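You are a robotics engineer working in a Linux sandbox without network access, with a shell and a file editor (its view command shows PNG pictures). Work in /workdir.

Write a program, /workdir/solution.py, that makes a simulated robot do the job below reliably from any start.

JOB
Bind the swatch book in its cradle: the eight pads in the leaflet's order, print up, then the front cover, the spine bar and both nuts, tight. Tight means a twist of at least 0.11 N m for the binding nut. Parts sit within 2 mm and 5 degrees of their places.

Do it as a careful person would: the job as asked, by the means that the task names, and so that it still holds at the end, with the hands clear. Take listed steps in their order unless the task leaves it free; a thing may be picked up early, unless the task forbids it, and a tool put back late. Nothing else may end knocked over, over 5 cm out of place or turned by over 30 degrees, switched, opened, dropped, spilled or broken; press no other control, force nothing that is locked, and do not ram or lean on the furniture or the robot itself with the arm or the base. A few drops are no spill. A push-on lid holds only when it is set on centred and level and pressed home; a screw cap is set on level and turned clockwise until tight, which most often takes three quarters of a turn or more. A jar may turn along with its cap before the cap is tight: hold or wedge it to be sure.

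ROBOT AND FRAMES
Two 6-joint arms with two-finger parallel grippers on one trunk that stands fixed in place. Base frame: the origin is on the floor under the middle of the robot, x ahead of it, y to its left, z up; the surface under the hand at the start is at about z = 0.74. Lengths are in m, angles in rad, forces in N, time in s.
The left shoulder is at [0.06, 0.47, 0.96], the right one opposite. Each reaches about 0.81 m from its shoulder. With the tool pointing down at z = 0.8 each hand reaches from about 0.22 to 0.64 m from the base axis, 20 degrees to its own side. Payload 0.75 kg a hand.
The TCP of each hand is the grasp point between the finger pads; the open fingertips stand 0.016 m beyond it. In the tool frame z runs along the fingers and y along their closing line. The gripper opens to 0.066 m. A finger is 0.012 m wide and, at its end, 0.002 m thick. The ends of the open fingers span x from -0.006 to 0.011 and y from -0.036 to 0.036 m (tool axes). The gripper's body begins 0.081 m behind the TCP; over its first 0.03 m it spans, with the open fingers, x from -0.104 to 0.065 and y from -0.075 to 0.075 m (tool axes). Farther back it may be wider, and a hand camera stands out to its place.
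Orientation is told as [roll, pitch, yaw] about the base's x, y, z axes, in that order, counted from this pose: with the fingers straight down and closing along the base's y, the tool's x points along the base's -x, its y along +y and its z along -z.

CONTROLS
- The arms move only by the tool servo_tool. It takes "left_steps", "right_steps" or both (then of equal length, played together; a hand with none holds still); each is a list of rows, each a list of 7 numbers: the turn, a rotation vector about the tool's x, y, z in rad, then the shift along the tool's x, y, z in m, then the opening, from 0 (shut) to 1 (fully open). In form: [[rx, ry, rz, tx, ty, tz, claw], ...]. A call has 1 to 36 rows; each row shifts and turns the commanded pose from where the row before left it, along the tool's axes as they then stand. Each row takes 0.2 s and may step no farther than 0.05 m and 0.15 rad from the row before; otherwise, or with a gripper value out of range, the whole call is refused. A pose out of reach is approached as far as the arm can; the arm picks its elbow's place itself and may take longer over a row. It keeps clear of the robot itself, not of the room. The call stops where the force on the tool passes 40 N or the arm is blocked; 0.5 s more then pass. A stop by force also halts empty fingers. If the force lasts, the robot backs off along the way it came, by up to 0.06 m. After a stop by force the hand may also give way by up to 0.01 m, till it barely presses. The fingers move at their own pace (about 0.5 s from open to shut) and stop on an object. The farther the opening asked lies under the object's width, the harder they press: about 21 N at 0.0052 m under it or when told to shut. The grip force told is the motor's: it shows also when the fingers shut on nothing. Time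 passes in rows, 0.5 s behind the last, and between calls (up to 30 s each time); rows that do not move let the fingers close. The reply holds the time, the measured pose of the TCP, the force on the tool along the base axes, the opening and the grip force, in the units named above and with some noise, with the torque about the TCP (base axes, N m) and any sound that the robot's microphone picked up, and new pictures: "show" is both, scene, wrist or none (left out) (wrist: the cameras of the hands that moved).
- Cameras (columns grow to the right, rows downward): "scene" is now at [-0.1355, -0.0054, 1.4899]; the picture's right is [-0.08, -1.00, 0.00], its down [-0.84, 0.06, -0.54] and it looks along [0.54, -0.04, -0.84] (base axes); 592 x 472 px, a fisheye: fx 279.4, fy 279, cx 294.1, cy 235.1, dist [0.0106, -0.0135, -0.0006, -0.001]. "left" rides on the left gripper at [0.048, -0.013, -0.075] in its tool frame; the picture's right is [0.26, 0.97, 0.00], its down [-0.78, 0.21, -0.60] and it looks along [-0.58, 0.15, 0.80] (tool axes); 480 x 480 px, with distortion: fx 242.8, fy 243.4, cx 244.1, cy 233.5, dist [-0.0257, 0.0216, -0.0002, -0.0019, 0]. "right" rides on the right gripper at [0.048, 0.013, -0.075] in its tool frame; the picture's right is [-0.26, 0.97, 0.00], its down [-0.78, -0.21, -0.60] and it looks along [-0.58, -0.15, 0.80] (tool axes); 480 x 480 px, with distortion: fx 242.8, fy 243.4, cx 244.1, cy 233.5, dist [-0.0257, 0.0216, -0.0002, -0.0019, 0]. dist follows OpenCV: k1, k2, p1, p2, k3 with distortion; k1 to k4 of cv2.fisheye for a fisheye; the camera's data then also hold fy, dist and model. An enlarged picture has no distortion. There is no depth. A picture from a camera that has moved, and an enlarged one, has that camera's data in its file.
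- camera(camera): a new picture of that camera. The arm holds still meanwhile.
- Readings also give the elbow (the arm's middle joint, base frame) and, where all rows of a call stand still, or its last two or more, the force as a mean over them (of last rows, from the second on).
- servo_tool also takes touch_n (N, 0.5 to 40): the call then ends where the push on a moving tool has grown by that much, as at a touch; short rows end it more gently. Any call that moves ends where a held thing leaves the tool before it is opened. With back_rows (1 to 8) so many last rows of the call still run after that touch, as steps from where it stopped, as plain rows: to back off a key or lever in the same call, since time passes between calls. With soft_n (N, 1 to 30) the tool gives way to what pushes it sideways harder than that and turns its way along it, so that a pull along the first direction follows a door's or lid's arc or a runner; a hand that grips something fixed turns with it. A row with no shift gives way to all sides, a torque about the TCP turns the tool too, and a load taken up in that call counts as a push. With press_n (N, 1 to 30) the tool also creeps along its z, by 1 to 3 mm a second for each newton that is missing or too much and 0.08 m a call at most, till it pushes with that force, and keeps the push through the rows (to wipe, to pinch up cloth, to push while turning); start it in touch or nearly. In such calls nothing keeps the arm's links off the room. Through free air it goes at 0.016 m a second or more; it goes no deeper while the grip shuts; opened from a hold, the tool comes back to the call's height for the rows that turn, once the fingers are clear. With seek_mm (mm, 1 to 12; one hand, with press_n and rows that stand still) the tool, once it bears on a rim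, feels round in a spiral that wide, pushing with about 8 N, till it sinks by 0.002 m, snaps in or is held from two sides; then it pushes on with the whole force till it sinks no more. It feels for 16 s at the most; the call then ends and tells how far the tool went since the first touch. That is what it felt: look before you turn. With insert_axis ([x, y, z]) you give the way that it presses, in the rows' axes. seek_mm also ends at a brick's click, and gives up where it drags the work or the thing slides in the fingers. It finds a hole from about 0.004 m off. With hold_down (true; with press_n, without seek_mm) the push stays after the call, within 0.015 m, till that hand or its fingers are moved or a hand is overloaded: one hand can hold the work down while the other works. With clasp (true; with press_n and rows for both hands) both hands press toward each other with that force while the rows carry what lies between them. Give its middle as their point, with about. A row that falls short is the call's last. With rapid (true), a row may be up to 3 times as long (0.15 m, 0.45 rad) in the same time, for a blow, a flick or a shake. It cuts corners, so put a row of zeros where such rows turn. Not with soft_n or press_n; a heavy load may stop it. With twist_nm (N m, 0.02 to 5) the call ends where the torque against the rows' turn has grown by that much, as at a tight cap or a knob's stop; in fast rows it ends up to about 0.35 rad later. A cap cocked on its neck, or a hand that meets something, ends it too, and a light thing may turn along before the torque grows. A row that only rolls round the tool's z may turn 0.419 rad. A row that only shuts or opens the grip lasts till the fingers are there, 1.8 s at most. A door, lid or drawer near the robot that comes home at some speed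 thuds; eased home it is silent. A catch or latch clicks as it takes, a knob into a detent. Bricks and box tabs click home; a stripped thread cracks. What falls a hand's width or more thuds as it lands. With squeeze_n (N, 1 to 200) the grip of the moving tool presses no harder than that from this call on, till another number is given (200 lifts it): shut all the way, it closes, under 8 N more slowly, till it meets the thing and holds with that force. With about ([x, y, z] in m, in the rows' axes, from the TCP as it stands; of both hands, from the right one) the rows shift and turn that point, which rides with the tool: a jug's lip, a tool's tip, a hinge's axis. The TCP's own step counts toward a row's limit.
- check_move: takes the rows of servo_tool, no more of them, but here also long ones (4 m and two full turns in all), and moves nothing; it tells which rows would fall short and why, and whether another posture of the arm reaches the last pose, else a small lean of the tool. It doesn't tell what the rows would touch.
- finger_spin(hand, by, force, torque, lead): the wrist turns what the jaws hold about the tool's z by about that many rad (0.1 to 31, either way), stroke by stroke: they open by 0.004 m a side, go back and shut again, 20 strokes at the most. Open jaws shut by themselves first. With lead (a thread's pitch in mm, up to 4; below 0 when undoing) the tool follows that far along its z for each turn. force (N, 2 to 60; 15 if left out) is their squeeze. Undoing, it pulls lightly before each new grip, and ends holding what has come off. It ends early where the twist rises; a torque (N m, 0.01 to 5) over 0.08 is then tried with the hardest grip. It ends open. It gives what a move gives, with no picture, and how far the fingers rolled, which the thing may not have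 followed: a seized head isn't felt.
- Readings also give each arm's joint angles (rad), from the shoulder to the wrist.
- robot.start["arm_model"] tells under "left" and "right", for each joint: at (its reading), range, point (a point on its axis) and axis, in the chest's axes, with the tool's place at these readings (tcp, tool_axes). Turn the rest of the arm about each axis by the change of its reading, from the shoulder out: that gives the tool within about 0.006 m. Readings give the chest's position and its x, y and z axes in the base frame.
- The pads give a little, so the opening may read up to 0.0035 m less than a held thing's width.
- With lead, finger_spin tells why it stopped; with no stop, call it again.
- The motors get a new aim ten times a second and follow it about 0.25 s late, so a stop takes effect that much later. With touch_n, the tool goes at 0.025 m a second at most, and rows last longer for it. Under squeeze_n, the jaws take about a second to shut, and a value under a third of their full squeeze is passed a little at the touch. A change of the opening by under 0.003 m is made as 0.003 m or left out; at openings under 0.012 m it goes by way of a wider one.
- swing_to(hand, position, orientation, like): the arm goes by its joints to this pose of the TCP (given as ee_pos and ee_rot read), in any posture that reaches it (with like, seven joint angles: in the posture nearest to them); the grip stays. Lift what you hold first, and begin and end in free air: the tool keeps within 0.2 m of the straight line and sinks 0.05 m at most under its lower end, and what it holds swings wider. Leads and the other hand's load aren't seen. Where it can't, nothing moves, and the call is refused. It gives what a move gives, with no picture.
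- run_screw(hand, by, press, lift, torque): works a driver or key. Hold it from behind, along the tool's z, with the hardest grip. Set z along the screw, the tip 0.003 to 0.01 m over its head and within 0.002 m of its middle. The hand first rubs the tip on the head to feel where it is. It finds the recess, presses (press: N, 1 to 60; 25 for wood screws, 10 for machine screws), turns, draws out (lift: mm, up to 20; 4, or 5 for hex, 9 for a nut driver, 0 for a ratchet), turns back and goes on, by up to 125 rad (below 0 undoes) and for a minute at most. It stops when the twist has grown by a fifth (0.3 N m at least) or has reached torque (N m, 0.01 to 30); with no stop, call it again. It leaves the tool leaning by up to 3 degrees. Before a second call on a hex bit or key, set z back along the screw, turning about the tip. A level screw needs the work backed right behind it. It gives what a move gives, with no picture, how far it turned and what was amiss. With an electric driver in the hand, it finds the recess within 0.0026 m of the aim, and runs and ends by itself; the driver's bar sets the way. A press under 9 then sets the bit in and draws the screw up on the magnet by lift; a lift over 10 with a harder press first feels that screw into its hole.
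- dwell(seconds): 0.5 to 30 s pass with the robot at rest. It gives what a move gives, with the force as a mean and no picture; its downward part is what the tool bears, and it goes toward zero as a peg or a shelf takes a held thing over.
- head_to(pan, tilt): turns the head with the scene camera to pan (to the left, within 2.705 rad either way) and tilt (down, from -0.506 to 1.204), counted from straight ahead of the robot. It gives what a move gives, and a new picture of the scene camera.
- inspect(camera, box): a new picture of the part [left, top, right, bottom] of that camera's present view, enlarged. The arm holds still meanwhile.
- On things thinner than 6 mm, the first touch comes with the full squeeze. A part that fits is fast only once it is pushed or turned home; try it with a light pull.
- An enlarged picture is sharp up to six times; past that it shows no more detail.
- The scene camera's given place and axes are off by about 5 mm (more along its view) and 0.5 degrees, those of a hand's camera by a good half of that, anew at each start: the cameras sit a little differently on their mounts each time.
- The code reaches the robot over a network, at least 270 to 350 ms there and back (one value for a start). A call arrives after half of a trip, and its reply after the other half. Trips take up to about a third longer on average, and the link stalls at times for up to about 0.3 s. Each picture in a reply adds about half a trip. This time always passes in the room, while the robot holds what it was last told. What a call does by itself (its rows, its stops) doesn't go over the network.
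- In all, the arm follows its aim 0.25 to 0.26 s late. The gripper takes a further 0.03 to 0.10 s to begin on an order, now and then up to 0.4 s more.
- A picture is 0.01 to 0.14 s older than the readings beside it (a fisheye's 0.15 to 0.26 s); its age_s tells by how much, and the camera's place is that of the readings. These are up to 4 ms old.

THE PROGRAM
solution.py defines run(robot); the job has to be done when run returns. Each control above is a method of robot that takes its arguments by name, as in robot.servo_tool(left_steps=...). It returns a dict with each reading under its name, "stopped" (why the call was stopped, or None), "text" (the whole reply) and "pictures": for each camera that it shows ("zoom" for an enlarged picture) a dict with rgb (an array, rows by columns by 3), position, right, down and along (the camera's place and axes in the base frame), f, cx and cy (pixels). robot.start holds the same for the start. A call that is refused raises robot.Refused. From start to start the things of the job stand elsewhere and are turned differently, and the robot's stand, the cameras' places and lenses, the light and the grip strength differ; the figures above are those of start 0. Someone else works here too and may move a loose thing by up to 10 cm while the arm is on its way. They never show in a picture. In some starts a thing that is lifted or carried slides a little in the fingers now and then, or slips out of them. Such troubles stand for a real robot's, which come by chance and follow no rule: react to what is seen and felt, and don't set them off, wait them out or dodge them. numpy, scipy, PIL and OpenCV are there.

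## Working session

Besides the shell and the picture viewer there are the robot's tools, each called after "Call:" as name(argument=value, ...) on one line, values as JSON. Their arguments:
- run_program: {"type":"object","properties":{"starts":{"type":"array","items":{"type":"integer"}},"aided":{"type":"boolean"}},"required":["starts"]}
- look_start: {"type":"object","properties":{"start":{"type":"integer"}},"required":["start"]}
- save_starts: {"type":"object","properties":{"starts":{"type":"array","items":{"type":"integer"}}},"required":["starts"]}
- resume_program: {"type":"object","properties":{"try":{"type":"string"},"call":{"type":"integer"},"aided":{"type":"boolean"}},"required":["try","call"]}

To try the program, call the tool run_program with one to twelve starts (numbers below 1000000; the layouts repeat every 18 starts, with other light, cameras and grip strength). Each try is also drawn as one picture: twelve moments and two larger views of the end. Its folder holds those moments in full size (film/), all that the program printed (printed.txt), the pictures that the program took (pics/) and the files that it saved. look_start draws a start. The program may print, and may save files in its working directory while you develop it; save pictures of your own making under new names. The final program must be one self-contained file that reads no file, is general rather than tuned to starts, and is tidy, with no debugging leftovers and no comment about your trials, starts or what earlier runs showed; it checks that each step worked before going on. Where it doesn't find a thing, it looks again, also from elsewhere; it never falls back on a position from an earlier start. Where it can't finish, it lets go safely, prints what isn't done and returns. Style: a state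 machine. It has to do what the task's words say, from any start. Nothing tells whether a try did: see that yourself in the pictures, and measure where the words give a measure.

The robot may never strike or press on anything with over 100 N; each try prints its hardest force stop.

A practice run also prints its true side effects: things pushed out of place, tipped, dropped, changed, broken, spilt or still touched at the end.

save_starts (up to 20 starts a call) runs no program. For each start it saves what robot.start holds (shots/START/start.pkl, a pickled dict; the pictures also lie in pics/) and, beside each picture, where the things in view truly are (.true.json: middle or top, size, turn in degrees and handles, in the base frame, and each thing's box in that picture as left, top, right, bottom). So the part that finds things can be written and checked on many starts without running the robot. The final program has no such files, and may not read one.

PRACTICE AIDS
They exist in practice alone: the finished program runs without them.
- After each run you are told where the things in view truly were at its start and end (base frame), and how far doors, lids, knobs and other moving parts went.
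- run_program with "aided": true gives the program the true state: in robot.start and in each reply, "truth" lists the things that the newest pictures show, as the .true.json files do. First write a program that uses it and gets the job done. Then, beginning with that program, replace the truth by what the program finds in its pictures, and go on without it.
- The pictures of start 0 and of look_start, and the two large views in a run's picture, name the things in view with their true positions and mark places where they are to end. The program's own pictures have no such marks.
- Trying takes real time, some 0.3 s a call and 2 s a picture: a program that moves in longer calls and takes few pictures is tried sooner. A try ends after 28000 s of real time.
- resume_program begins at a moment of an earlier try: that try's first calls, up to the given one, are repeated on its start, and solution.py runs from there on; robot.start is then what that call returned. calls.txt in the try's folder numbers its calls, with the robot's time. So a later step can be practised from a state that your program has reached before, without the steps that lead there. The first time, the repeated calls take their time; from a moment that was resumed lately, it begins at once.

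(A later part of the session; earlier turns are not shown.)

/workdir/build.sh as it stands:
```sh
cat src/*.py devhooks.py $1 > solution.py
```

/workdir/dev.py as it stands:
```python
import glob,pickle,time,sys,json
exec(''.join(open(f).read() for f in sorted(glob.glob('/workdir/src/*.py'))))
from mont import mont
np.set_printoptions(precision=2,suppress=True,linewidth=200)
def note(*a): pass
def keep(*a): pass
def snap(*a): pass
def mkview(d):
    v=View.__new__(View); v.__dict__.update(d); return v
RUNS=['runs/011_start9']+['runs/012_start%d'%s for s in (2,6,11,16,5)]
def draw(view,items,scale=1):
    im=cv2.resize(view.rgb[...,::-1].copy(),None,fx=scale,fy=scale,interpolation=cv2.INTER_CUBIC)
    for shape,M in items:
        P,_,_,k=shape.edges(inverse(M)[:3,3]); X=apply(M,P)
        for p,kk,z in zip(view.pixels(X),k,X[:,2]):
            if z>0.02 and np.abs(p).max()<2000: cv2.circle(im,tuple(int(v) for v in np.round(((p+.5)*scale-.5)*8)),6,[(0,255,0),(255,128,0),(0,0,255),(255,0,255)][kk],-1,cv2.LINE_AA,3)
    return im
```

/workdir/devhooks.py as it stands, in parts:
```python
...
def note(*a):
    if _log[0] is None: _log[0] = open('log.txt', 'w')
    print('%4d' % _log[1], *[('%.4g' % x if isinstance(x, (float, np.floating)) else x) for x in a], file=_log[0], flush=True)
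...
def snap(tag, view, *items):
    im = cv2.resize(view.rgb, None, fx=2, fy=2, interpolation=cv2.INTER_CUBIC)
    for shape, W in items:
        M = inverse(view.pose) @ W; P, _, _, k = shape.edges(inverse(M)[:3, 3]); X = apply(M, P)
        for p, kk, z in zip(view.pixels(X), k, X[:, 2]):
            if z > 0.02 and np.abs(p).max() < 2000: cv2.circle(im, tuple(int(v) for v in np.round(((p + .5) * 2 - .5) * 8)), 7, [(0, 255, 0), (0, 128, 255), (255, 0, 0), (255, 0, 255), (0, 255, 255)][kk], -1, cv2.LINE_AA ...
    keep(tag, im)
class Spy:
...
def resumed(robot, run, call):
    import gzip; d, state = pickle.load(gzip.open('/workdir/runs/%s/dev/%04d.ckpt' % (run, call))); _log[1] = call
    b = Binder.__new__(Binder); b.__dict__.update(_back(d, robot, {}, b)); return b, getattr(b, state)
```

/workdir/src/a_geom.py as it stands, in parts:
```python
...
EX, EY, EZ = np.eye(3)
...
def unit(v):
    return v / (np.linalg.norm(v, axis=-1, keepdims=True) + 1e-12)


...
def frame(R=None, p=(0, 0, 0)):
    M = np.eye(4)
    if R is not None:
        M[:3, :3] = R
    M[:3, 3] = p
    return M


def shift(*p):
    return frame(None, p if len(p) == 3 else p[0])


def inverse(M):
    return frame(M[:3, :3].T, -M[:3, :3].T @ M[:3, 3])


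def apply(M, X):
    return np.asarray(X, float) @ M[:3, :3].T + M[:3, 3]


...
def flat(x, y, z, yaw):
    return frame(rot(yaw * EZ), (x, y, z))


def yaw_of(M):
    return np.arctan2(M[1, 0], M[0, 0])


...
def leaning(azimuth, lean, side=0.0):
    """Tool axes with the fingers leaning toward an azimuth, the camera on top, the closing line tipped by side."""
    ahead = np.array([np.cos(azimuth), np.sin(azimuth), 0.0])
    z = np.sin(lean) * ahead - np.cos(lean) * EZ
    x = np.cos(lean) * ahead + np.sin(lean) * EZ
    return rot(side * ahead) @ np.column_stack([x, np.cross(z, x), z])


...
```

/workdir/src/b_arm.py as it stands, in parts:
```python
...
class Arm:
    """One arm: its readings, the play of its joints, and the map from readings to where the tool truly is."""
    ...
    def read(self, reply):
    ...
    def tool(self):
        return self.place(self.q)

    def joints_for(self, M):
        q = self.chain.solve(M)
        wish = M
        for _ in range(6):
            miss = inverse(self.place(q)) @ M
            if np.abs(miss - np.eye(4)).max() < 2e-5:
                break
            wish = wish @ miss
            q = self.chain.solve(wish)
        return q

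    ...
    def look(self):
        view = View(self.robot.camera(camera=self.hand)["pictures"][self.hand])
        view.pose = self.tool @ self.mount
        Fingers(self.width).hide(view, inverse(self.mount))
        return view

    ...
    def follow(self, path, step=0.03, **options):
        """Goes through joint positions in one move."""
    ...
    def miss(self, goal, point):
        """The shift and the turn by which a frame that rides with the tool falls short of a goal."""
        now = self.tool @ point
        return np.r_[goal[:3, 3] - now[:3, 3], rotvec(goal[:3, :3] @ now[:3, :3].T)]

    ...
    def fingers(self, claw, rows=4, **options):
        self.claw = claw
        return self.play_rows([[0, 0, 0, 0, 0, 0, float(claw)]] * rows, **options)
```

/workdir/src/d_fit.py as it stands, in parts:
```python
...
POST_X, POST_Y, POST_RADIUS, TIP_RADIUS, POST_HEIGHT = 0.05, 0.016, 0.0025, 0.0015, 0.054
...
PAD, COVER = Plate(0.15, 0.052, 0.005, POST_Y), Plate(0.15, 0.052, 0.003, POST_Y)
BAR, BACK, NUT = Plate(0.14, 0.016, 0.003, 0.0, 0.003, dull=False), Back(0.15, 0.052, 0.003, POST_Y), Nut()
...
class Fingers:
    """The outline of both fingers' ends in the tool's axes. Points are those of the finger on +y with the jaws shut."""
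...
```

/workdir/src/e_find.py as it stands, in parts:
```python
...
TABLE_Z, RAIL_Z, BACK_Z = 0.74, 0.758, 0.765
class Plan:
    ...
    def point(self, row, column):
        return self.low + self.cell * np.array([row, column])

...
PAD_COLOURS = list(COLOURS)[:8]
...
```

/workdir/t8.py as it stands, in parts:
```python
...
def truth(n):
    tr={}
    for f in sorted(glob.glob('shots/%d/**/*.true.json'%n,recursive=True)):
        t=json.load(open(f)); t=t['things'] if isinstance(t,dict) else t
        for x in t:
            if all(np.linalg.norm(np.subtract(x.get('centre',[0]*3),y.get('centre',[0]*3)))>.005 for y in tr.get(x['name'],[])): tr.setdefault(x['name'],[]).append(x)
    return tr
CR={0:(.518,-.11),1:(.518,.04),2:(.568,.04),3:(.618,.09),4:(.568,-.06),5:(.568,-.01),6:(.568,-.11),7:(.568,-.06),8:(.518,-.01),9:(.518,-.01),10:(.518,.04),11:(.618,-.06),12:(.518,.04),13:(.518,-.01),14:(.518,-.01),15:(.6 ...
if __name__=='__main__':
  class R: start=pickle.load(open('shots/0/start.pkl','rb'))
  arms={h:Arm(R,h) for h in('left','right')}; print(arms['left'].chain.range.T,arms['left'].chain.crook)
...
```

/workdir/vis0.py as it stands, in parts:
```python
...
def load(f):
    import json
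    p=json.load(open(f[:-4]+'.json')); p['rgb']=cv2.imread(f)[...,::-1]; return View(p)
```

```bash
cd /workdir && cat runs/030_start9/log.txt | cut -c1-200
```

```text
 627 squeeze 14 0.018 11.7
 628 stroke [ -0.73  -5.03  -1.24 -22.3    7.63  -7.44] F [13.8, 9.5, 2.0] M [0.02, 0.14, 0.22] 0.0189 12.9 lag [  2.63   9.44 -17.28   2.17 -10.37 -12.96]
 629 stroke [ -1.21  -3.48  -3.87 -13.8   13.23   3.94] F [14.0, 12.4, 3.5] M [0.02, 0.08, 0.08] 0.0177 12.5 lag [  5.84   0.56 -13.27   0.24 -21.68  -6.08]
 630 stroke [-0.85 -2.35 -1.33  1.13  2.37  2.78] F [12.7, 11.5, 4.1] M [-0.02, 0.16, 0.03] 0.018 13 lag [  8.36   3.9  -26.67 -18.69  -6.95  14.06]
 631 open [  3.25   1.88   4.21  13.52 -14.65   7.54] F [5.0, 5.4, 4.3] M [-0.16, 0.16, 0.05] 0.0329 0 lag [  7.66   2.88 -12.42 -23.53   0.09  23.15]
 632    truth [([0.533, -0.01, 0.809], -91.0, 0), ([0.533, -0.06, 0.817], 123.0, 0), ([0.517, -0.01, 0.79], -90.0, 0)]
 634 squeeze 14 0.0183 12.2
 635 stroke [ 0.1   3.41  4.32 -1.66 -6.98 -1.28] F [8.4, 4.5, 3.4] M [0.0, 0.17, 0.15] 0.018 12 lag [ -3.08  10.05 -15.3   -2.53   2.14  -0.88]
 636 stroke [  0.61   2.84   4.09  10.85   7.01 -13.8 ] F [7.7, 4.3, 2.1] M [0.02, 0.18, 0.32] 0.0183 13.2 lag [ -2.23   7.83  -9.65 -12.    -0.55 -12.18]
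 637 stroke [-1.28  1.62  1.42  2.93  3.94  0.99] F [6.6, 4.6, 4.0] M [-0.1, 0.19, 0.18] 0.0192 12.3 lag [ -3.66   6.85 -11.55 -16.7   -0.96  -3.55]
 638 open [ 1.9  -0.54  1.71  1.76 -4.01  6.27] F [1.3, 0.0, 0.0] M [0.12, -0.19, 0.01] 0.0332 0.1 lag [  2.66   5.77 -10.23 -20.73   2.59  13.42]
 639    truth [([0.534, -0.009, 0.809], -91.0, 0), ([0.533, -0.06, 0.817], 88.0, 0), ([0.518, -0.01, 0.79], -90.0, 0)]
 641 squeeze 14 0.0186 11.7
 642 stroke [  0.35  -6.44  -2.33 -15.23   8.68  -4.1 ] F [15.2, 11.0, 1.2] M [0.05, 0.1, 0.13] 0.018 12.4 lag [  7.3   11.54 -27.05  -1.52  -5.31   0.42]
 643 stroke [-0.67 -3.38 -4.82 -8.71 16.43 -9.92] F [13.9, 12.8, 3.0] M [0.0, 0.2, 0.19] 0.0174 11.8 lag [  8.07   2.34 -25.14  -0.86  -8.01 -10.52]
 644 stroke [ -3.47  -1.    -5.74 -10.5   10.03  14.19] F [12.2, 11.0, 5.5] M [-0.11, 0.26, -0.03] 0.0164 12.2 lag [  6.44  -3.27 -29.68 -14.72  -8.78  17.51]
 645 open [ 2.9   4.96  3.98 10.43 -7.96 13.55] F [0.9, 1.2, 3.6] M [0.08, -0.03, -0.07] 0.0332 0.1 lag [  6.81  -3.48  -4.28 -23.46  -7.23  22.65]
 646    truth [([0.534, -0.01, 0.809], -91.0, 0), ([0.533, -0.061, 0.816], 88.0, 0), ([0.517, -0.011, 0.79], -90.0, 0)]
 648 squeeze 18 0.0189 16.1
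 649 stroke [ 0.51  1.27  4.12 -3.53 -7.34 -1.91] F [12.1, 9.0, 3.1] M [0.07, 0.32, 0.19] 0.0189 16.1 lag [  3.19   6.93 -19.3    0.46  -2.53  -1.97]
 650 stroke [ 0.6   1.59  4.52  4.23 -0.75 -9.07] F [11.2, 7.2, 2.0] M [0.04, 0.27, 0.23] 0.0189 16.3 lag [  2.18   8.16 -17.29   0.46  -1.71 -13.19]
 651 stroke [  0.13   1.69   1.95  12.57  15.96 -15.59] F [5.4, 4.6, 6.1] M [-0.16, 0.11, 0.2] 0.0198 18.5 lag [  4.32   2.36  -8.71 -17.08 -11.   -16.98]
 652 open [ 3.53  2.06  3.9  11.12 -4.66  4.76] F [3.3, 2.4, 2.2] M [-0.08, 0.18, 0.03] 0.0332 0 lag [  7.54   1.57  -5.09 -22.06  -1.8   15.99]
 653    truth [([0.534, -0.01, 0.809], -91.0, 0), ([0.533, -0.061, 0.816], 51.0, 0), ([0.517, -0.01, 0.79], -90.0, 0)]
 655 squeeze 18 0.0192 16.5
 656 stroke [ -0.13   0.71   2.93  -1.18 -13.74  10.23] F [11.5, 7.9, 2.7] M [-0.08, 0.26, 0.16] 0.0183 15.9 lag [ -0.43  11.94 -17.66  -8.57   2.33  11.55]
 657 stroke [  0.33   1.73   3.38  11.12   9.7  -18.29] F [6.4, 3.9, 3.7] M [-0.04, 0.27, 0.28] 0.0183 17.2 lag [ -0.06   9.96 -12.4  -16.69   0.05 -11.45]
 658 stroke [ -0.43   1.74   2.21  14.65  11.19 -20.94] F [6.7, 4.2, 3.7] M [-0.09, 0.2, 0.45] 0.0198 17.9 lag [ -1.1    9.02 -12.48 -22.97   2.34 -25.05]
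 659 open [ 2.73 -0.49  2.89  0.71 -5.48  6.29] F [4.6, 3.8, 0.5] M [-0.07, 0.01, 0.02] 0.0325 0.1 lag [  4.73   7.49  -6.92 -20.73  -1.44  12.12]
 660    truth [([0.534, -0.009, 0.809], -91.0, 0), ([0.533, -0.06, 0.817], 51.0, 0), ([0.517, -0.01, 0.79], -90.0, 0)]
 662 squeeze 24 0.0189 19.6
 663 stroke [ -0.95  -3.42  -2.43 -17.69  -3.95   8.2 ] F [9.0, 5.3, 3.8] M [0.04, 0.14, 0.07] 0.0186 18.3 lag [ -0.2    8.6  -20.63  -1.97   1.53  -0.02]
 664 stroke [ -1.29  -2.61  -2.01  -6.19  18.48 -12.49] F [12.6, 9.4, 3.3] M [0.0, 0.27, 0.33] 0.018 20.4 lag [  2.     4.44 -18.52  -2.04  -7.86 -21.24]
 665 stroke [-1.9  -3.11 -3.13 -1.89 15.35 -6.77] F [12.9, 11.8, 3.8] M [-0.08, 0.13, 0.2] 0.0186 21.7 lag [  4.91   3.3  -27.2  -15.36  -5.99 -11.04]
 666 open [ 2.89  1.75  4.2   7.86 -9.89 13.38] F [4.2, 3.2, 1.4] M [-0.05, 0.1, 0.02] 0.0325 0.4 lag [  5.01   3.39  -9.84 -25.26  -0.69  20.05]
 667    truth [([0.534, -0.01, 0.809], -91.0, 0), ([0.534, -0.061, 0.816], 50.0, 0), ([0.518, -0.011, 0.79], -90.0, 0)]
 669 squeeze 24 0.0192 19.9
 670 stroke [  0.1    2.68   4.45   1.8  -14.02   2.64] F [9.0, 4.4, 3.0] M [0.09, 0.22, 0.15] 0.0192 19.2 lag [ -2.61  10.3  -16.37  -7.98   3.42   3.23]
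 671 stroke [ 0.76  2.47  4.34  4.51 -5.19 -2.5 ] F [7.5, 3.1, 3.8] M [0.06, 0.32, 0.28] 0.0192 19.3 lag [ -3.82   8.73 -10.13  -7.42   2.46  -3.81]
 672 stroke [-0.32  0.94  1.6   9.92  4.38  0.05] F [4.9, 3.7, 3.2] M [-0.11, 0.24, 0.11] 0.0186 18.6 lag [ -0.62   7.54 -13.62 -30.82   5.05  15.19]
 673 open [ 2.13 -0.92  2.3   6.95 -0.44  1.52] F [4.6, 3.3, 0.6] M [-0.04, 0.0, 0.04] 0.0325 0 lag [  3.69   7.32 -10.91 -27.38   3.93  19.81]
 674    truth [([0.533, -0.009, 0.809], -91.0, 0), ([0.533, -0.06, 0.817], 20.0, 0), ([0.517, -0.01, 0.79], -90.0, 0)]
 676 squeeze 200 0.0183 32.9
 677 stroke [ -0.3   -4.29  -2.9  -18.35  14.44 -16.41] F [11.4, 7.1, 3.4] M [0.02, 0.31, 0.43] 0.0177 32.8 lag [  1.53   6.92 -18.99  -0.81  -1.7  -21.39]
 678 stroke [ -0.12  -4.77  -3.73  -7.87  29.14 -16.28] F [13.8, 10.4, 3.1] M [-0.09, 0.1, 0.37] 0.0186 32.9 lag [  8.79  -1.73 -11.67  -3.43 -20.81 -33.14]
 679 stroke [ -2.6   -4.34  -4.87 -14.67   7.93  10.2 ] F [13.7, 12.0, 5.4] M [0.01, 0.2, 0.11] 0.017 33.5 lag [  9.32  -0.98 -27.    -9.57 -14.35  -5.71]
 680 open [  1.24   2.02   2.35  -1.86 -14.86  23.08] F [0.9, 0.5, 1.8] M [0.14, -0.15, -0.04] 0.0332 0 lag [  5.65  -1.53  -9.22 -14.35  -7.18   9.52]
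 681    truth [([0.534, -0.01, 0.809], -91.0, 0), ([0.534, -0.06, 0.817], 18.0, 0), ([0.518, -0.01, 0.79], -90.0, 0)]
 683 squeeze 200 0.0186 33.1
 684 stroke [-0.02  2.3   4.71 -2.31 -5.03 -4.03] F [10.1, 7.3, 2.8] M [0.01, 0.15, 0.17] 0.0177 33.1 lag [  2.06   9.64 -17.58   2.4   -3.26 -13.91]
 685 stroke [  0.96   2.87   4.4   13.38  17.46 -26.09] F [10.1, 5.4, 2.3] M [-0.04, 0.39, 0.59] 0.018 33 lag [  3.19   4.59  -5.02  -5.19 -12.46 -42.44]
 686 stroke [-0.41  1.8   1.72 12.39 -2.51  0.96] F [3.9, 2.2, 6.7] M [-0.18, 0.21, 0.34] 0.0189 33.1 lag [  3.43   6.13 -16.58 -24.74   5.25 -12.94]
 687 open [  2.36   2.1    4.52   2.8  -14.83  24.67] F [2.1, 2.2, 0.1] M [-0.1, -0.04, 0.03] 0.0329 0.3 lag [  6.27   4.13  -2.19 -22.92  -6.67  15.04]
 688    truth [([0.534, -0.01, 0.809], -91.0, 0), ([0.533, -0.06, 0.816], -1.0, 0), ([0.517, -0.01, 0.79], -90.0, 0)]
 690 squeeze 200 0.0186 32.4
 691 stroke [ -0.48  -0.85   0.13 -10.29  -4.04   8.11] F [10.9, 5.9, 3.6] M [0.06, 0.24, 0.22] 0.0186 33.5 lag [  1.21   6.66 -14.7   -4.61  -3.28  -0.94]
 692 stroke [-0.56 -0.36  0.88  4.18  2.3  -5.11] F [8.1, 5.1, 3.9] M [0.03, 0.27, 0.25] 0.0177 32.9 lag [  2.44   8.54 -22.86 -17.84   4.69   1.66]
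 693 stroke [-0.02  0.94  1.08  3.25 12.12 -7.98] F [7.1, 5.2, 5.0] M [-0.05, 0.28, 0.29] 0.0186 33.2 lag [  2.56   2.26  -9.46 -19.59  -9.45  -8.07]
 694 open [ 2.06  3.32  3.95  4.47 -6.42 11.81] F [2.7, 2.3, 1.0] M [-0.07, 0.05, 0.0] 0.0325 0 lag [  2.15   2.24  -4.12 -25.32  -2.28  20.01]
 695    truth [([0.534, -0.009, 0.809], -91.0, 0), ([0.534, -0.06, 0.817], -2.0, 0), ([0.518, -0.01, 0.79], -90.0, 0)]
```

```bash
cd /workdir && cat > e18.py <<'EOF'

def nut_grasp(lean):
    R=leaning(0,lean); return frame(R,-0.0085*EZ-R@Fingers.TOE)
def run(robot):
    robot=Spy(robot)
    b,state=resumed(robot,'029_start9',597)
    arm=b.arm; G=nut_grasp(np.radians(33)); arm.learn=lambda way:None
    note(arm.sag*1e3,arm.play*1e3)
    top=(arm.tool@b.held)[:3,3]; top[2]=0.8217; top[:2]=apply(b.parts['back'],[POST_X,POST_Y,POST_HEIGHT])[:2]
    toe=shift(Fingers.TOE)
    def at(az,dz=0): return flat(*(top+dz*EZ),np.radians(az))@G
    def arc(a,c,dz): return [arm.joints_for(at(x,dz)) for x in np.linspace(a,c,int(abs(a-c)/6)+2)[1:]]
    def tell(tag,az,pic=False):
        r=robot.last
        if pic:
            v=arm.look(); snap(tag,v)
            t=[t for t in robot.truth if ('nut' in t['name'] or 'bar' in t['name'] or 'back' in t['name']) and t['centre'][2]>.78]
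            note('   truth',[(x['centre'],x['yaw'],x.get('tilt')) for x in t])
        else: note(tag,r['time'],arm.miss(at(az)@toe,toe)*1e3,'F',r.get('right_contact_force'),'M',r.get('right_moment'),arm.width,arm.grip,'lag',(arm.q-arm.aim)*1e3)
    for k in range(10):
        arm.fingers(0,1,squeeze_n=24); tell('shut',98)
        s=arm.follow(arc(98,50,-0.002),0.02,twist_nm=0.18); tell('stroke',50)
        if s: note(robot.last['text'][:300].replace('\n',' | '))
        arm.fingers(0.5,1); tell('open',50); tell('open',50,True)
        now=np.degrees(yaw_of(arm.tool@inverse(G)))
        arm.follow(arc(now,98,0.001),0.03); tell('back',98)
EOF
sh build.sh e18.py
```

```text
(no output)
```

Call:
resume_program(try="029_start9", call=597, aided=true)

```text
start 9: the program ran to its end; ended at 1567 s after 50 calls; force stops 0; side effects: none; picture: runs/031_start9/film.png
truly, at the start (base frame, m): purple swatch pad middle [0.49, -0.215, 0.76], turned -98.0 degrees; blue swatch pad middle [0.416, 0.187, 0.76], turned -89.0 degrees; green swatch pad middle [0.584, 0.191, 0.76], turned -89.0 degrees; yellow swatch pad middle [0.324, -0.19, 0.76], turned -98.0 degrees; orange swatch pad middle [0.332, 0.185, 0.76], turned -89.0 degrees; red swatch pad middle [0.573, -0.227, 0.76], turned -98.0 degrees; pink swatch pad middle [0.5, 0.189, 0.76], turned -89.0 degrees; white swatch pad middle [0.407, -0.203, 0.76], turned -98.0 degrees; front cover middle [0.314, 0.007, 0.759], turned -105.0 degrees; spine bar middle [0.397, -0.015, 0.759], turned -105.0 degrees; binding nut middle [0.387, -0.334, 0.746], turned 117.0 degrees; binding nut middle [0.503, -0.373, 0.746], turned 95.0 degrees; cover rest middle [0.353, -0.003, 0.749], turned -105.0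 degrees; pad rest middle [0.458, 0.188, 0.749], turned -89.0 degrees; back cover middle [0.518, -0.01, 0.791], turned -90.0 degrees; pad rest middle [0.449, -0.209, 0.749], turned -98.0 degrees
truly, at the end (base frame, m): purple swatch pad middle [0.518, -0.01, 0.767], turned -90.0 degrees; blue swatch pad middle [0.517, -0.01, 0.772], turned -90.0 degrees; yellow swatch pad middle [0.518, -0.011, 0.782], turned -90.0 degrees; orange swatch pad middle [0.517, -0.01, 0.787], turned -90.0 degrees; red swatch pad middle [0.517, -0.01, 0.792], turned -90.0 degrees; pink swatch pad middle [0.517, -0.01, 0.797], turned -90.0 degrees; white swatch pad middle [0.517, -0.01, 0.802], turned -90.0 degrees; front cover middle [0.517, -0.011, 0.806], turned -90.0 degrees; spine bar middle [0.534, -0.01, 0.809], turned -91.0 degrees; binding nut middle [0.533, -0.061, 0.817], turned 103.0 degrees; back cover middle [0.518, -0.011, 0.79], turned -90.0 degrees; pad rest middle [0.449, -0.208, 0.749], turned -98.0 degrees; cover rest middle [0.353, -0.003, 0.749], turned -105.0 degrees; leaflet middle [0.747, 0.016, 0.873], turned -90.0 degrees; pad rest middle [0.458, 0.188, 0.749], turned -89.0 degrees; yellow t-shirt middle [0.508, 0.658, 0.753], its own corners (two of the hem, then the upper outer ends) [[0.302, 0.792, 0.742], [0.441, 0.493, 0.744], [0.535, 0.533, 0.741], [0.646, 0.878, 0.742]], the middle of its top edge [0.636, 0.587, 0.742], 58% lying open
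```

```bash
cd /workdir; cat runs/031_start9/log.txt | cut -c1-260
```

```text
 597 [  3.72   1.4   -1.65 -22.19  -6.53  10.77] [ 2.44  8.47 12.03  6.36  3.75  0.12]
 598 shut 1442 [ 0.17 -1.36 -1.24 -8.23 -7.08  3.26] F [3.6, 1.3, 2.3] M [-0.22, 0.23, 0.17] 0.018 19 lag [  4.96  -1.5   -0.14 -11.53  -5.27  13.51]
 599 stroke 1447 [-1.27 -0.54 -0.67 -2.27 -0.54  1.68] F [9.2, 8.4, 4.1] M [-0.07, 0.18, 0.0] 0.0177 19.1 lag [  0.2    8.76 -21.11 -15.77   4.74  13.03]
 600 open 1448 [ 1.3   1.77  3.01  5.14 -8.02  3.33] F [4.6, 2.3, 0.1] M [0.01, 0.06, 0.0] 0.0329 0 lag [  0.61   8.17 -10.51 -19.88   4.71  17.85]
 601    truth [([0.534, -0.01, 0.809], -91.0, 0), ([0.533, -0.061, 0.817], -19.0, 0), ([0.517, -0.011, 0.79], -90.0, 0)]
 602 back 1452 [  0.29  -2.01  -2.2  -10.11  -8.41   6.08] F [-11.7, -7.2, 1.0] M [0.02, -0.17, -0.1] 0.0329 0 lag [ 5.77 -4.37  5.51 -9.98 -7.79 15.02]
 603 shut 1454 [ -0.12  -2.32  -2.49 -13.85  -7.74  -5.49] F [-12.3, -7.0, 2.3] M [0.03, -0.23, -0.11] 0.018 19.7 lag [ 4.04  2.22 -7.07 -6.51  2.71  4.78]
 604 stroke 1459 [-1.86 -1.42 -2.09 -5.82  1.52  1.5 ] F [6.3, 5.7, 5.1] M [-0.07, 0.24, 0.04] 0.018 18.7 lag [  0.27   8.22 -23.62 -12.83   4.1   11.09]
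 605 open 1461 [ 0.8   0.87  1.97  0.62 -6.49  2.83] F [4.5, 1.8, 1.1] M [-0.08, 0.18, 0.03] 0.0329 0 lag [  0.37   8.07 -12.25 -13.82   2.92  13.06]
 606    truth [([0.534, -0.01, 0.809], -91.0, 0), ([0.533, -0.061, 0.817], -65.0, 0), ([0.517, -0.011, 0.79], -90.0, 0)]
 607 back 1465 [ 1.65 -2.14 -1.77 -7.76 -9.89  1.02] F [-11.9, -6.9, 0.9] M [0.1, -0.1, -0.1] 0.0329 0 lag [  7.25  -4.45   6.33 -11.43  -4.61  13.31]
 608 shut 1466 [  0.33  -2.55  -1.42 -10.93  -1.81  -1.7 ] F [-4.5, -2.1, 0.5] M [0.0, -0.27, -0.13] 0.018 22.2 lag [  6.92  -3.11   5.71 -10.08 -10.86   5.17]
 609 stroke 1472 [-2.13 -1.64 -0.97 -7.62  3.09  3.93] F [11.5, 9.8, 3.2] M [-0.11, 0.23, 0.02] 0.0177 21.1 lag [  0.65  10.08 -21.96 -12.9   -2.09  13.11]
 610 open 1473 [-0.17  1.3   2.49  6.16 -1.09  4.24] F [4.0, 2.9, -0.3] M [0.15, -0.17, -0.02] 0.0325 0 lag [  1.54   9.63 -13.75 -29.93   0.94  25.21]
 611    truth [([0.533, -0.01, 0.809], -90.0, 0), ([0.533, -0.061, 0.817], -108.0, 0), ([0.517, -0.011, 0.79], -90.0, 0)]
 612 back 1477 [ 0.6  -1.95 -1.64 -8.69 -8.17  5.7 ] F [-11.7, -7.2, 1.1] M [0.08, -0.16, -0.1] 0.0325 0.1 lag [  6.41  -4.75   7.69 -11.01  -9.24  14.8 ]
 613 shut 1479 [  0.02  -1.9   -2.09 -11.18  -4.4   -6.63] F [-11.4, -7.0, 0.1] M [0.01, -0.32, -0.13] 0.0177 19.7 lag [ 4.76 -0.24 -1.99 -9.55 -1.15  2.86]
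 614 stroke 1484 [-1.39 -1.01 -1.69 -7.26  1.08  3.46] F [8.1, 6.2, 3.6] M [-0.1, 0.21, 0.0] 0.0177 19.1 lag [  0.12   6.6  -18.84 -10.85   0.33  11.22]
 615 open 1485 [-0.58  1.04  0.34  3.07 -1.12  7.51] F [2.4, 1.5, -0.2] M [0.12, -0.11, -0.04] 0.0329 0 lag [  1.26   6.61 -15.25 -29.78   3.21  29.12]
 616    truth [([0.533, -0.01, 0.809], -90.0, 0), ([0.533, -0.061, 0.817], -152.0, 0), ([0.517, -0.011, 0.79], -90.0, 0)]
 617 back 1490 [ 1.92 -1.13 -2.12 -7.2  -8.6   5.62] F [-11.8, -6.9, 0.9] M [0.02, -0.15, -0.11] 0.0329 0 lag [  6.75 -12.19  20.01 -11.15 -12.63  12.9 ]
 618 shut 1492 [ 0.03 -0.82 -2.78 -9.31 -5.63 -3.07] F [-11.1, -6.5, -0.2] M [0.18, -0.23, -0.15] 0.018 19.8 lag [  3.79  -4.48   3.13 -11.23  -1.75   6.09]
 619 stroke 1497 [-1.07 -0.23 -2.43 -1.37  0.59  1.79] F [5.6, 3.7, 5.7] M [-0.02, 0.24, 0.05] 0.018 20 lag [  0.44   4.55 -19.49 -19.51   6.75  16.1 ]
 620 open 1498 [ 0.21  1.24 -0.18  2.21 -3.36  4.91] F [3.4, 1.3, 2.3] M [-0.06, 0.15, -0.03] 0.0329 0 lag [  0.59   4.23 -12.59 -22.95   4.89  21.58]
 621    truth [([0.534, -0.01, 0.809], -90.0, 0), ([0.533, -0.061, 0.817], 161.0, 0), ([0.517, -0.011, 0.79], -90.0, 0)]
 622 back 1502 [ 0.99 -2.19 -2.09 -8.8  -9.43  3.9 ] F [-11.2, -7.3, 1.3] M [0.09, -0.12, -0.12] 0.0329 0.2 lag [  6.67  -4.72   6.04 -10.8   -6.14  14.95]
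 623 shut 1505 [  0.06  -1.84  -2.19 -10.88  -5.64  -3.3 ] F [-11.0, -5.3, 0.0] M [0.03, -0.29, -0.12] 0.018 19.9 lag [ 4.78 -1.57  0.11 -9.63 -2.52  6.03]
 624 stroke 1510 [-1.36 -0.87 -1.68 -0.92 10.77  1.91] F [9.9, 8.3, 3.7] M [0.02, 0.3, 0.17] 0.018 18.1 lag [  3.49   4.78 -14.46 -29.98  -7.15  22.95]
 625 open 1511 [2.08 1.25 2.85 4.01 0.19 3.68] F [4.0, 3.2, -0.9] M [0.1, -0.2, -0.02] 0.0329 0 lag [  3.93   4.43  -1.12 -26.57  -8.91  23.2 ]
 626    truth [([0.534, -0.01, 0.809], -90.0, 0), ([0.533, -0.061, 0.817], 119.0, 0), ([0.517, -0.011, 0.79], -90.0, 0)]
 627 back 1515 [  0.33  -1.78  -2.58 -11.3  -11.14   5.68] F [-10.3, -5.5, 0.6] M [0.11, -0.08, -0.14] 0.0329 0 lag [ 4.73 -3.77  3.64 -7.96 -4.15 14.96]
 628 shut 1517 [ -0.08  -1.73  -2.54 -13.28  -7.92   1.03] F [1.0, -0.7, 2.2] M [-0.21, 0.26, 0.16] 0.0177 19.4 lag [ 3.9  -2.72  2.31 -6.38 -4.07  7.92]
 629 stroke 1522 [-0.29  0.4  -0.24 -1.29 -3.51  3.66] F [9.1, 7.0, 2.1] M [-0.03, 0.21, 0.03] 0.0189 19.5 lag [ -0.05   6.56 -16.34 -15.74   4.85  15.1 ]
 630 open 1524 [ 1.57  3.03  4.28  6.3  -4.48  8.34] F [4.5, 2.7, 2.4] M [0.01, 0.24, 0.05] 0.0329 0.1 lag [  1.16   6.5   -1.71 -27.76  -5.6   26.91]
 631    truth [([0.534, -0.01, 0.809], -91.0, 0), ([0.533, -0.061, 0.817], 105.0, 0), ([0.518, -0.011, 0.79], -90.0, 0)]
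 632 back 1528 [ 0.68 -1.72 -2.16 -7.31 -7.31  1.19] F [-10.6, -7.7, -0.1] M [0.07, -0.13, -0.07] 0.0329 0 lag [  6.29  -4.46   4.39 -13.13  -4.56  13.  ]
 633 shut 1530 [-0.12 -1.97 -2.6  -9.99 -7.73 -3.44] F [-5.2, -4.3, 1.9] M [-0.05, 0.04, 0.01] 0.0189 19.5 lag [  4.78   0.88  -6.61 -11.1    2.96   9.86]
 634 stroke 1535 [-2.93 -3.81 -2.75 -6.73 17.64 -7.74] F [13.0, 10.5, 1.9] M [-0.08, 0.14, 0.09] 0.018 19.1 lag [  3.71   9.89 -24.5  -17.72  -9.36   3.95]
 635 open 1537 [ 1.34 -1.05  1.74  3.32 -2.02 -1.5 ] F [2.9, 1.6, -1.4] M [0.16, -0.13, -0.06] 0.0329 0 lag [  4.62   9.5  -15.69 -22.51   2.65  17.99]
 636    truth [([0.534, -0.01, 0.809], -90.0, 0), ([0.534, -0.061, 0.817], 104.0, 0), ([0.518, -0.011, 0.79], -90.0, 0)]
 637 back 1541 [  0.57  -1.29  -2.45 -10.7  -10.1    1.2 ] F [-7.9, -4.9, 1.1] M [-0.05, -0.08, -0.02] 0.0329 0.1 lag [ 4.13 -4.37  4.99 -8.24 -2.72  9.99]
 638 shut 1543 [ 0.13 -1.2  -2.37 -7.31 -7.52 -0.69] F [-2.3, -2.6, 1.7] M [-0.12, 0.12, 0.06] 0.0189 19.8 lag [  4.79  -2.71   0.43 -13.37  -0.73  11.59]
 639 stroke 1549 [-0.63  0.1   0.79  0.45  2.58  0.17] F [7.9, 5.3, 3.3] M [-0.04, 0.26, 0.1] 0.0189 18.9 lag [  1.13   8.43 -14.88 -19.77  -2.06  13.2 ]
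 640 open 1550 [ 0.73  1.56  2.85  5.58 -1.06  1.51] F [4.1, 3.8, -0.2] M [0.11, -0.13, -0.05] 0.0329 0.1 lag [  1.49   7.98  -8.86 -24.73  -2.07  18.15]
 641    truth [([0.534, -0.01, 0.809], -91.0, 0), ([0.533, -0.061, 0.817], 103.0, 0), ([0.518, -0.011, 0.79], -90.0, 0)]
 642 back 1554 [ 0.24 -1.37 -2.55 -8.9  -8.22  0.88] F [-10.9, -6.6, 0.9] M [0.04, -0.17, -0.11] 0.0329 0 lag [  4.74  -3.78   2.44 -11.31  -2.24  11.69]
 643 shut 1556 [ -0.11  -1.51  -2.45 -10.92  -5.89  -2.67] F [0.4, 0.4, 3.5] M [-0.17, 0.19, 0.13] 0.0189 19.5 lag [ 4.19 -2.3   0.53 -9.59 -2.1   6.29]
 644 stroke 1562 [-0.89 -0.08  0.91  0.1  -3.41 -4.15] F [7.0, 5.7, 3.1] M [-0.09, 0.18, 0.1] 0.0189 19.5 lag [ -1.37  11.46 -21.89  -8.83   7.85   0.92]
 645 open 1563 [ 0.3   0.58  2.3   6.14 -6.16  0.41] F [3.8, 2.9, 0.1] M [0.13, -0.04, -0.04] 0.0329 0 lag [  1.15  11.45 -19.38 -22.7    9.55  17.79]
 646    truth [([0.534, -0.01, 0.809], -91.0, 0), ([0.533, -0.061, 0.817], 103.0, 0), ([0.518, -0.011, 0.79], -90.0, 0)]
 647 back 1567 [  0.47  -1.34  -2.27  -7.03 -10.05   1.63] F [-12.2, -6.9, 1.2] M [0.07, -0.12, -0.1] 0.0329 0 lag [  5.13  -2.56   0.59 -13.05  -0.28  14.88]
```

```bash
cd /workdir && cat > src/f_grasp.py <<'EOF'


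# ---------------------------------------------------------------- choosing grasps

HOUSING = np.array([[-0.103, 0.021, -0.095], [-0.103, -0.021, -0.095], [-0.03, 0.075, -0.081], [-0.03, -0.075, -0.081]])
TOE = shift(Fingers.TOE)


def plate_grasp(shape, end, offset, lean, side, skew, room):
    """The tool's pose in a plate's axes, gripping its long edges with the fingers pointing along end * x.

    offset is from the middle toward the hand; side tips and skew swings the wrist toward -y; room is what is free beneath."""
    R = leaning((0 if end > 0 else np.pi) + end * skew, lean, end * side)
    drop = (shape.width * np.cos(side) + shape.thickness * abs(np.sin(side))) * abs(np.sin(side))
    depth = min(max(0.0035, shape.thickness + 0.002 - drop / 2), shape.thickness + room - drop - 0.0005)
    if depth < min(0.003, 0.8 * shape.thickness):
        return None
    down = unit(R[2, 1] * R[:, 1] - EZ)
    toe = np.array([-end * offset, 0, -shape.thickness / 2]) + down * (depth - shape.thickness / 2 + drop / 2) / np.cos(side)
    return frame(R, toe - R @ Fingers.TOE)


def nut_grasp(lean):
    """The tool's pose in a nut's axes; x is the way the fingers lean."""
    R = leaning(0, lean)
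    return frame(R, -0.009 * EZ - R @ Fingers.TOE)


def strain(arm, tool, floor=BACK_Z):
    """A cost for a tool pose: how near it is to the arm's limits, and its housing to the things on the table."""
    clear = apply(tool, HOUSING)[:, 2].min() - floor
    if clear < 0:
        return np.inf
    q = arm.joints_for(tool, 0.001)
    margin = arm.margin(q)
    if margin < 0.012:
        return np.inf
    straight = max(0.0, 0.9 - q[2] + arm.chain.crook) / 0.15
    return (max(0.0, 0.09 - margin) / 0.025) ** 2 + straight ** 2 + (max(0.0, 0.02 - clear) / 0.01) ** 2


def best_grasp(arm, shape, poses, end, room=1.0, placing=True):
    """The cost and the grasp that suit an arm best for a plate at all of these poses."""
    offsets = (0.018, 0.052, 0.062) if shape is BAR else (0.03, 0.04, 0.05, 0.058, 0.066)
    sides, skews = ((0, 3, 6), (0,)) if placing else ((0, 4, 8, 11, 14), (0, 6, 12, 17))
    options = sorted(((side / 4) ** 2 + (skew / 5) ** 2 + ((offset - 0.03) / 0.022) ** 2 + ((lean - 30) / 12) ** 2, offset, lean, side, skew)
                     for offset in offsets for lean in (10, 20, 30, 35, 39, 43, 47, 52) for side in sides for skew in skews)
    toward = np.sign(poses[0][:3, 1] @ (poses[0][:3, 3] - arm.chain.shoulder))
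    best = np.inf, None
    for cost, offset, lean, side, skew in options:
        if cost >= best[0]:
            break
        grasp = plate_grasp(shape, end, offset, *np.radians([lean, toward * side, toward * skew]), room)
        for M in poses if grasp is not None else ():
            if cost < best[0]:
                cost += strain(arm, M @ grasp, min(BACK_Z, M[2, 3] + 0.002))
        if grasp is not None and cost < best[0]:
            best = cost, grasp
            chosen = offset, lean, side, skew  #DEV
    note("grasp", arm.hand, placing, best[0], chosen if best[1] is not None else None)  #DEV
    return best


def best_azimuth(arm, point, lean, obstacles=()):
    """The cost and the nut's axes that suit an arm best for a nut whose top is at a point."""
    options = []
    for degrees in range(-30, 121, 5):
        M = flat(*point, arm.inward * np.radians(degrees))
        tool = M @ nut_grasp(lean)
        under = apply(tool, HOUSING[:2]).mean(0)
        floor = max([TABLE_Z + 0.005] + [p[2] + 0.004 for p, radius in obstacles if np.linalg.norm((p - under)[:2]) < radius + 0.04])
        options.append((strain(arm, tool, floor) + ((degrees - 70) / 60) ** 2, M))
    return min(options, key=lambda o: o[0])


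def best_stroke(arm, point):
    """The longest clockwise swing about a nut at a point: its worth, the lean, and the first and the last azimuth."""
    best = 0.0, None, None, None
    for lean in np.radians([25, 33, 40, 46, 52, 56]):
        run = []
        for azimuth in sorted(arm.inward * np.radians(np.arange(-10, 101, 2.0)), reverse=True):
            q = arm.joints_for(flat(*point, azimuth) @ nut_grasp(lean), 0.001)
            free = arm.margin(q) > 0.035 and q[2] - arm.chain.crook > 0.5
            run = (run + [azimuth])[-30:] if free and (not run or abs(q[5] - roll) < 1) else []
            roll = q[5]
            worth = (run[0] - run[-1]) * (1 - 1.5 * (lean - 0.58) ** 2) if run else 0.0
            if worth > best[0]:
                best = worth, lean, run[0], run[-1]
    return best
EOF
python3 - <<'EOF'
p='src/b_arm.py'; s=open(p).read()
s=s.replace("def joints_for(self, M):","def joints_for(self, M, within=2e-5):").replace(".max() < 2e-5:",".max() < within:")
open(p,'w').write(s)
EOF
cat > t11.py <<'EOF'
exec(open('t8.py').read().split("if __name__")[0])
class R: start=pickle.load(open('shots/0/start.pkl','rb'))
arms=[Arm(R,h) for h in('left','right')]
last=[None]
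def note(*a): last[0]=a[-1]
for n in (3,11,15,4,7,6,16,2):
    tr=truth(n); back=flat(*CR[n],.765,-np.pi/2); print(n,CR[n],[t['centre'][:2] for t in tr.get('binding nut',[])],tr['front cover'][0]['centre'])
    for i,k in enumerate(PAD_COLOURS+['front cover','spine bar']):
        t=tr.get(k+' swatch pad',tr.get(k)); sh={8:COVER,9:BAR}.get(i,PAD)
        if not t: continue
        M=flat(*t[0]['centre'][:2],.758+sh.thickness,np.radians(t[0]['yaw'])); h=.005*i
        seats=[back@shift(0,POST_Y-sh.hole_y,z+sh.thickness) for z in (h,.054)]
        o=''; t0=time.time()
        for a in arms:
            for poses,room,pl in (([M]+seats,.012,True),([M],.012,False),(seats,1,True)):
                c,_=best_grasp(a,sh,poses,-a.inward,room,pl); o+=' %5.1f %-20s'%(c,str(last[0]).replace(' ',''))
            o+=' |'
        if n in (3,11) or i in (0,2,5): print('  %-7s'%k[:7],np.array(t[0]['centre'][:2]),o,'%.1fs'%(time.time()-t0))
    for e in (1,-1):
        p=apply(back,[e*.05,.016,.062]); o=''
        for a in arms:
            w,l,f,la=best_stroke(a,p-.003*EZ); o+=' | '+a.hand+(' %.0f lean %.0f %.0f..%.0f'%tuple(np.degrees([w,l,f,la])) if w else ' -')
            o+=' place '+' '.join('%d:%.1f'%(l,best_azimuth(a,p,np.radians(l))[0]) for l in (33,40,45))
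        print('   post',p,o)
EOF
python3 t11.py
```

```text
3 (0.618, 0.09) [] [0.42, 0.072, 0.759]
  purple  [ 0.57 -0.14]    inf None                   inf None                   9.6 (0.058,39,6,0)       |   inf None                   0.6 (0.03,35,0,0)          inf None                 | 0.7s
  blue    [0.51 0.3 ]   10.3 (0.066,35,6,0)         0.0 (0.03,30,0,0)          9.5 (0.058,39,6,0)       |   inf None                   inf None                   inf None                 | 0.7s
  green   [0.66 0.36]   10.3 (0.066,35,6,0)         0.0 (0.03,30,0,0)          9.1 (0.058,43,6,0)       |   inf None                   inf None                   inf None                 | 0.7s
  yellow  [ 0.41 -0.16]   10.3 (0.066,35,6,0)         2.1 (0.05,35,0,0)          9.0 (0.058,43,6,0)       |   inf None                   0.0 (0.03,30,0,0)          inf None                 | 0.3s
  orange  [0.43 0.27]   10.3 (0.066,35,6,0)         0.0 (0.03,30,0,0)          8.9 (0.058,43,6,0)       |   inf None                   inf None                   inf None                 | 0.7s
  red     [ 0.66 -0.13]    inf None                   inf None                   8.9 (0.058,43,6,0)       |   inf None                  19.4 (0.05,35,11,12)        inf None                 | 0.9s
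  pink    [0.58 0.33]   10.3 (0.066,35,6,0)         0.0 (0.03,30,0,0)          8.9 (0.058,43,6,0)       |   inf None                   inf None                   inf None                 | 0.7s
  white   [ 0.49 -0.15]   14.2 (0.066,39,6,0)         9.4 (0.066,39,4,6)         8.9 (0.058,43,6,0)       |   inf None                   0.0 (0.03,30,0,0)          inf None                 | 0.4s
  front c [0.42 0.07]   10.3 (0.066,39,6,0)         0.0 (0.03,30,0,0)          8.9 (0.058,43,6,0)       |   inf None                   0.3 (0.03,35,0,0)          inf None                 | 0.3s
  spine b [0.5  0.09]   19.9 (0.062,39,6,0)         0.3 (0.018,30,0,0)        16.3 (0.062,47,6,0)       |   inf None                  11.5 (0.062,39,4,6)         inf None                 | 0.3s
   post [0.63 0.04 0.83]  | left 24 lean 46 -8..-34 place 33:inf 40:5.1 45:1.7 | right - place 33:inf 40:inf 45:inf
   post [0.63 0.14 0.83]  | left 45 lean 40 -34..-80 place 33:0.3 40:0.0 45:0.0 | right - place 33:inf 40:inf 45:inf
11 (0.618, -0.06) [[0.565, -0.443], [0.673, -0.383]] [0.437, -0.061, 0.759]
  purple  [ 0.59 -0.27]    inf None                   inf None                   inf None                 |  15.7 (0.066,39,6,0)         0.4 (0.03,30,0,0)         14.7 (0.066,39,6,0)       | 0.7s
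  blue    [0.49 0.19]    inf None                   0.0 (0.03,30,0,0)          inf None                 |  24.5 (0.066,39,6,0)        11.6 (0.066,43,0,0)        14.1 (0.066,43,6,0)       | 0.5s
  green   [0.65 0.12]    inf None                   inf None                   inf None                 |   inf None                   inf None                  13.4 (0.066,43,6,0)       | 1.1s
  yellow  [ 0.43 -0.29]    inf None                   inf None                   inf None                 |  15.4 (0.066,39,6,0)         0.0 (0.03,30,0,0)         13.2 (0.066,43,6,0)       | 0.7s
  orange  [0.41 0.22]    inf None                   0.0 (0.03,30,0,0)          inf None                 |  28.4 (0.066,43,3,0)         7.9 (0.066,39,0,0)        12.9 (0.066,47,6,0)       | 0.4s
  red     [ 0.68 -0.26]    inf None                   inf None                   inf None                 |   inf None                  19.8 (0.03,30,11,12)       12.7 (0.066,47,6,0)       | 0.9s
  pink    [0.57 0.15]    inf None                   4.9 (0.03,30,4,6)          inf None                 |   inf None                   inf None                  12.7 (0.066,47,6,0)       | 0.7s
  white   [ 0.51 -0.28]    inf None                   inf None                   inf None                 |  15.3 (0.066,39,6,0)         0.0 (0.03,30,0,0)         12.6 (0.066,47,6,0)       | 0.7s
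  front c [ 0.44 -0.06]    inf None                   2.8 (0.04,35,4,0)          inf None                 |  17.4 (0.066,43,6,0)         0.5 (0.03,30,0,0)         12.6 (0.066,47,6,0)       | 0.3s
  spine b [ 0.52 -0.09]    inf None                  32.7 (0.062,39,14,17)       inf None                 |  35.0 (0.062,43,6,0)         0.3 (0.018,30,0,0)        24.7 (0.062,52,6,0)       | 0.4s
   post [ 0.63 -0.11  0.83]  | left - place 33:inf 40:inf 45:inf | right 43 lean 46 80..34 place 33:1.2 40:0.1 45:0.0
   post [ 0.63 -0.01  0.83]  | left 11 lean 56 -20..-34 place 33:inf 40:inf 45:19.5 | right 18 lean 52 36..14 place 33:inf 40:21.8 45:6.5
15 (0.618, -0.06) [[0.421, -0.416]] [0.429, -0.084, 0.759]
  purple  [ 0.59 -0.28]    inf None                   inf None                   inf None                 |  15.7 (0.066,39,6,0)         0.0 (0.03,30,0,0)         14.7 (0.066,39,6,0)       | 0.7s
  green   [0.66 0.14]    inf None                   inf None                   inf None                 |   inf None                   inf None                  13.4 (0.066,43,6,0)       | 1.1s
  red     [ 0.68 -0.3 ]    inf None                   inf None                   inf None                 |  17.3 (0.066,39,6,0)         4.5 (0.04,35,4,6)         12.7 (0.066,47,6,0)       | 0.7s
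   post [ 0.63 -0.11  0.83]  | left - place 33:inf 40:inf 45:inf | right 43 lean 46 80..34 place 33:1.2 40:0.1 45:0.0
   post [ 0.63 -0.01  0.83]  | left 11 lean 56 -20..-34 place 33:inf 40:inf 45:19.5 | right 18 lean 52 36..14 place 33:inf 40:21.8 45:6.5
4 (0.568, -0.06) [[0.405, -0.412], [0.548, -0.412]] [0.362, -0.114, 0.759]
  purple  [ 0.55 -0.3 ]    inf None                   inf None                  25.0 (0.066,43,6,0)       |   1.7 (0.04,35,3,0)          0.0 (0.03,30,0,0)          1.6 (0.04,39,3,0)        | 0.6s
  green   [0.65 0.12]    inf None                  14.1 (0.066,35,8,6)        19.2 (0.066,47,6,0)       |   inf None                   inf None                   1.6 (0.04,39,3,0)        | 0.8s
  red     [ 0.63 -0.3 ]    inf None                   inf None                  16.5 (0.066,47,6,0)       |   2.6 (0.04,35,3,0)          1.6 (0.03,30,4,0)          1.6 (0.04,39,3,0)        | 0.6s
   post [ 0.58 -0.11  0.83]  | left - place 33:inf 40:inf 45:inf | right 57 lean 40 96..38 place 33:0.0 40:0.0 45:0.0
   post [ 0.58 -0.01  0.83]  | left 28 lean 46 -10..-40 place 33:17.6 40:3.0 45:0.8 | right 33 lean 46 80..44 place 33:5.6 40:0.8 45:0.1
7 (0.568, -0.06) [[0.371, -0.365], [0.61, -0.436]] [0.37, -0.03, 0.759]
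  purple  [ 0.51 -0.25]    inf None                   inf None                  25.0 (0.066,43,6,0)       |   1.7 (0.04,35,3,0)          0.0 (0.03,30,0,0)          1.6 (0.04,39,3,0)        | 0.6s
  green   [0.62 0.14]   44.9 (0.066,39,6,0)         8.8 (0.04,35,8,6)         19.2 (0.066,47,6,0)       |   inf None                   inf None                   1.6 (0.04,39,3,0)        | 0.7s
  red     [ 0.59 -0.25]    inf None                   inf None                  16.5 (0.066,47,6,0)       |   1.7 (0.04,35,3,0)          0.0 (0.03,30,0,0)          1.6 (0.04,39,3,0)        | 0.6s
   post [ 0.58 -0.11  0.83]  | left - place 33:inf 40:inf 45:inf | right 57 lean 40 96..38 place 33:0.0 40:0.0 45:0.0
   post [ 0.58 -0.01  0.83]  | left 28 lean 46 -10..-40 place 33:17.6 40:3.0 45:0.8 | right 33 lean 46 80..44 place 33:5.6 40:0.8 45:0.1
6 (0.568, -0.11) [[0.491, -0.444], [0.587, -0.451]] [0.363, -0.109, 0.759]
  purple  [ 0.56 -0.33]    inf None                   inf None                   inf None                 |   0.2 (0.03,35,0,0)          0.0 (0.03,30,0,0)          0.2 (0.03,35,0,0)        | 0.6s
  green   [0.62 0.2 ]    inf None                   0.0 (0.03,30,0,0)          inf None                 |   inf None                   inf None                   0.2 (0.03,35,0,0)        | 0.6s
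  red     [ 0.64 -0.34]    inf None                   inf None                   inf None                 |   0.6 (0.03,30,3,0)          0.6 (0.03,30,0,0)          0.2 (0.03,35,0,0)        | 0.6s
   post [ 0.58 -0.16  0.83]  | left - place 33:inf 40:inf 45:inf | right 58 lean 33 100..42 place 33:0.0 40:0.0 45:0.0
   post [ 0.58 -0.06  0.83]  | left 12 lean 56 -22..-38 place 33:inf 40:inf 45:14.5 | right 45 lean 40 88..42 place 33:0.3 40:0.0 45:0.0
16 (0.568, 0.09) [[0.446, -0.282], [0.644, -0.261]] [0.397, 0.055, 0.759]
  purple  [ 0.55 -0.13]    inf None                   inf None                   0.7 (0.04,35,0,0)        |   inf None                   0.0 (0.03,30,0,0)          inf None                 | 0.6s
  green   [0.61 0.34]    0.7 (0.04,35,0,0)          0.0 (0.03,30,0,0)          0.7 (0.04,35,0,0)        |   inf None                   inf None                   inf None                 | 0.6s
  red     [ 0.64 -0.14]    inf None                   inf None                   0.7 (0.04,35,0,0)        |   inf None                   5.0 (0.04,35,4,6)          inf None                 | 0.7s
   post [0.58 0.04 0.83]  | left 43 lean 46 8..-38 place 33:1.1 40:0.1 45:0.0 | right 22 lean 52 72..46 place 33:inf 40:14.4 45:4.6
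   post [0.58 0.14 0.83]  | left 58 lean 33 -36..-94 place 33:0.0 40:0.0 45:0.0 | right - place 33:inf 40:inf 45:inf
2 (0.568, 0.04) [[0.483, -0.313], [0.582, -0.341]] [0.398, 0.113, 0.759]
  purple  [ 0.54 -0.19]    inf None                   inf None                   2.7 (0.05,39,3,0)        |  15.8 (0.066,39,6,0)         0.0 (0.03,30,0,0)         14.3 (0.066,43,6,0)       | 0.6s
  green   [0.63 0.31]    3.1 (0.05,35,3,0)          0.3 (0.03,30,0,0)          2.7 (0.05,39,3,0)        |   inf None                   inf None                  12.4 (0.066,43,6,0)       | 0.6s
  red     [ 0.62 -0.18]    inf None                   inf None                   2.6 (0.04,43,3,0)        |  19.0 (0.066,39,6,0)         5.0 (0.04,35,4,6)         11.1 (0.066,47,6,0)       | 0.6s
   post [ 0.58 -0.01  0.83]  | left 28 lean 46 -10..-40 place 33:17.6 40:3.0 45:0.8 | right 33 lean 46 80..44 place 33:5.6 40:0.8 45:0.1
   post [0.58 0.09 0.83]  | left 53 lean 40 -40..-94 place 33:0.0 40:0.0 45:0.0 | right - place 33:inf 40:inf 45:inf
```

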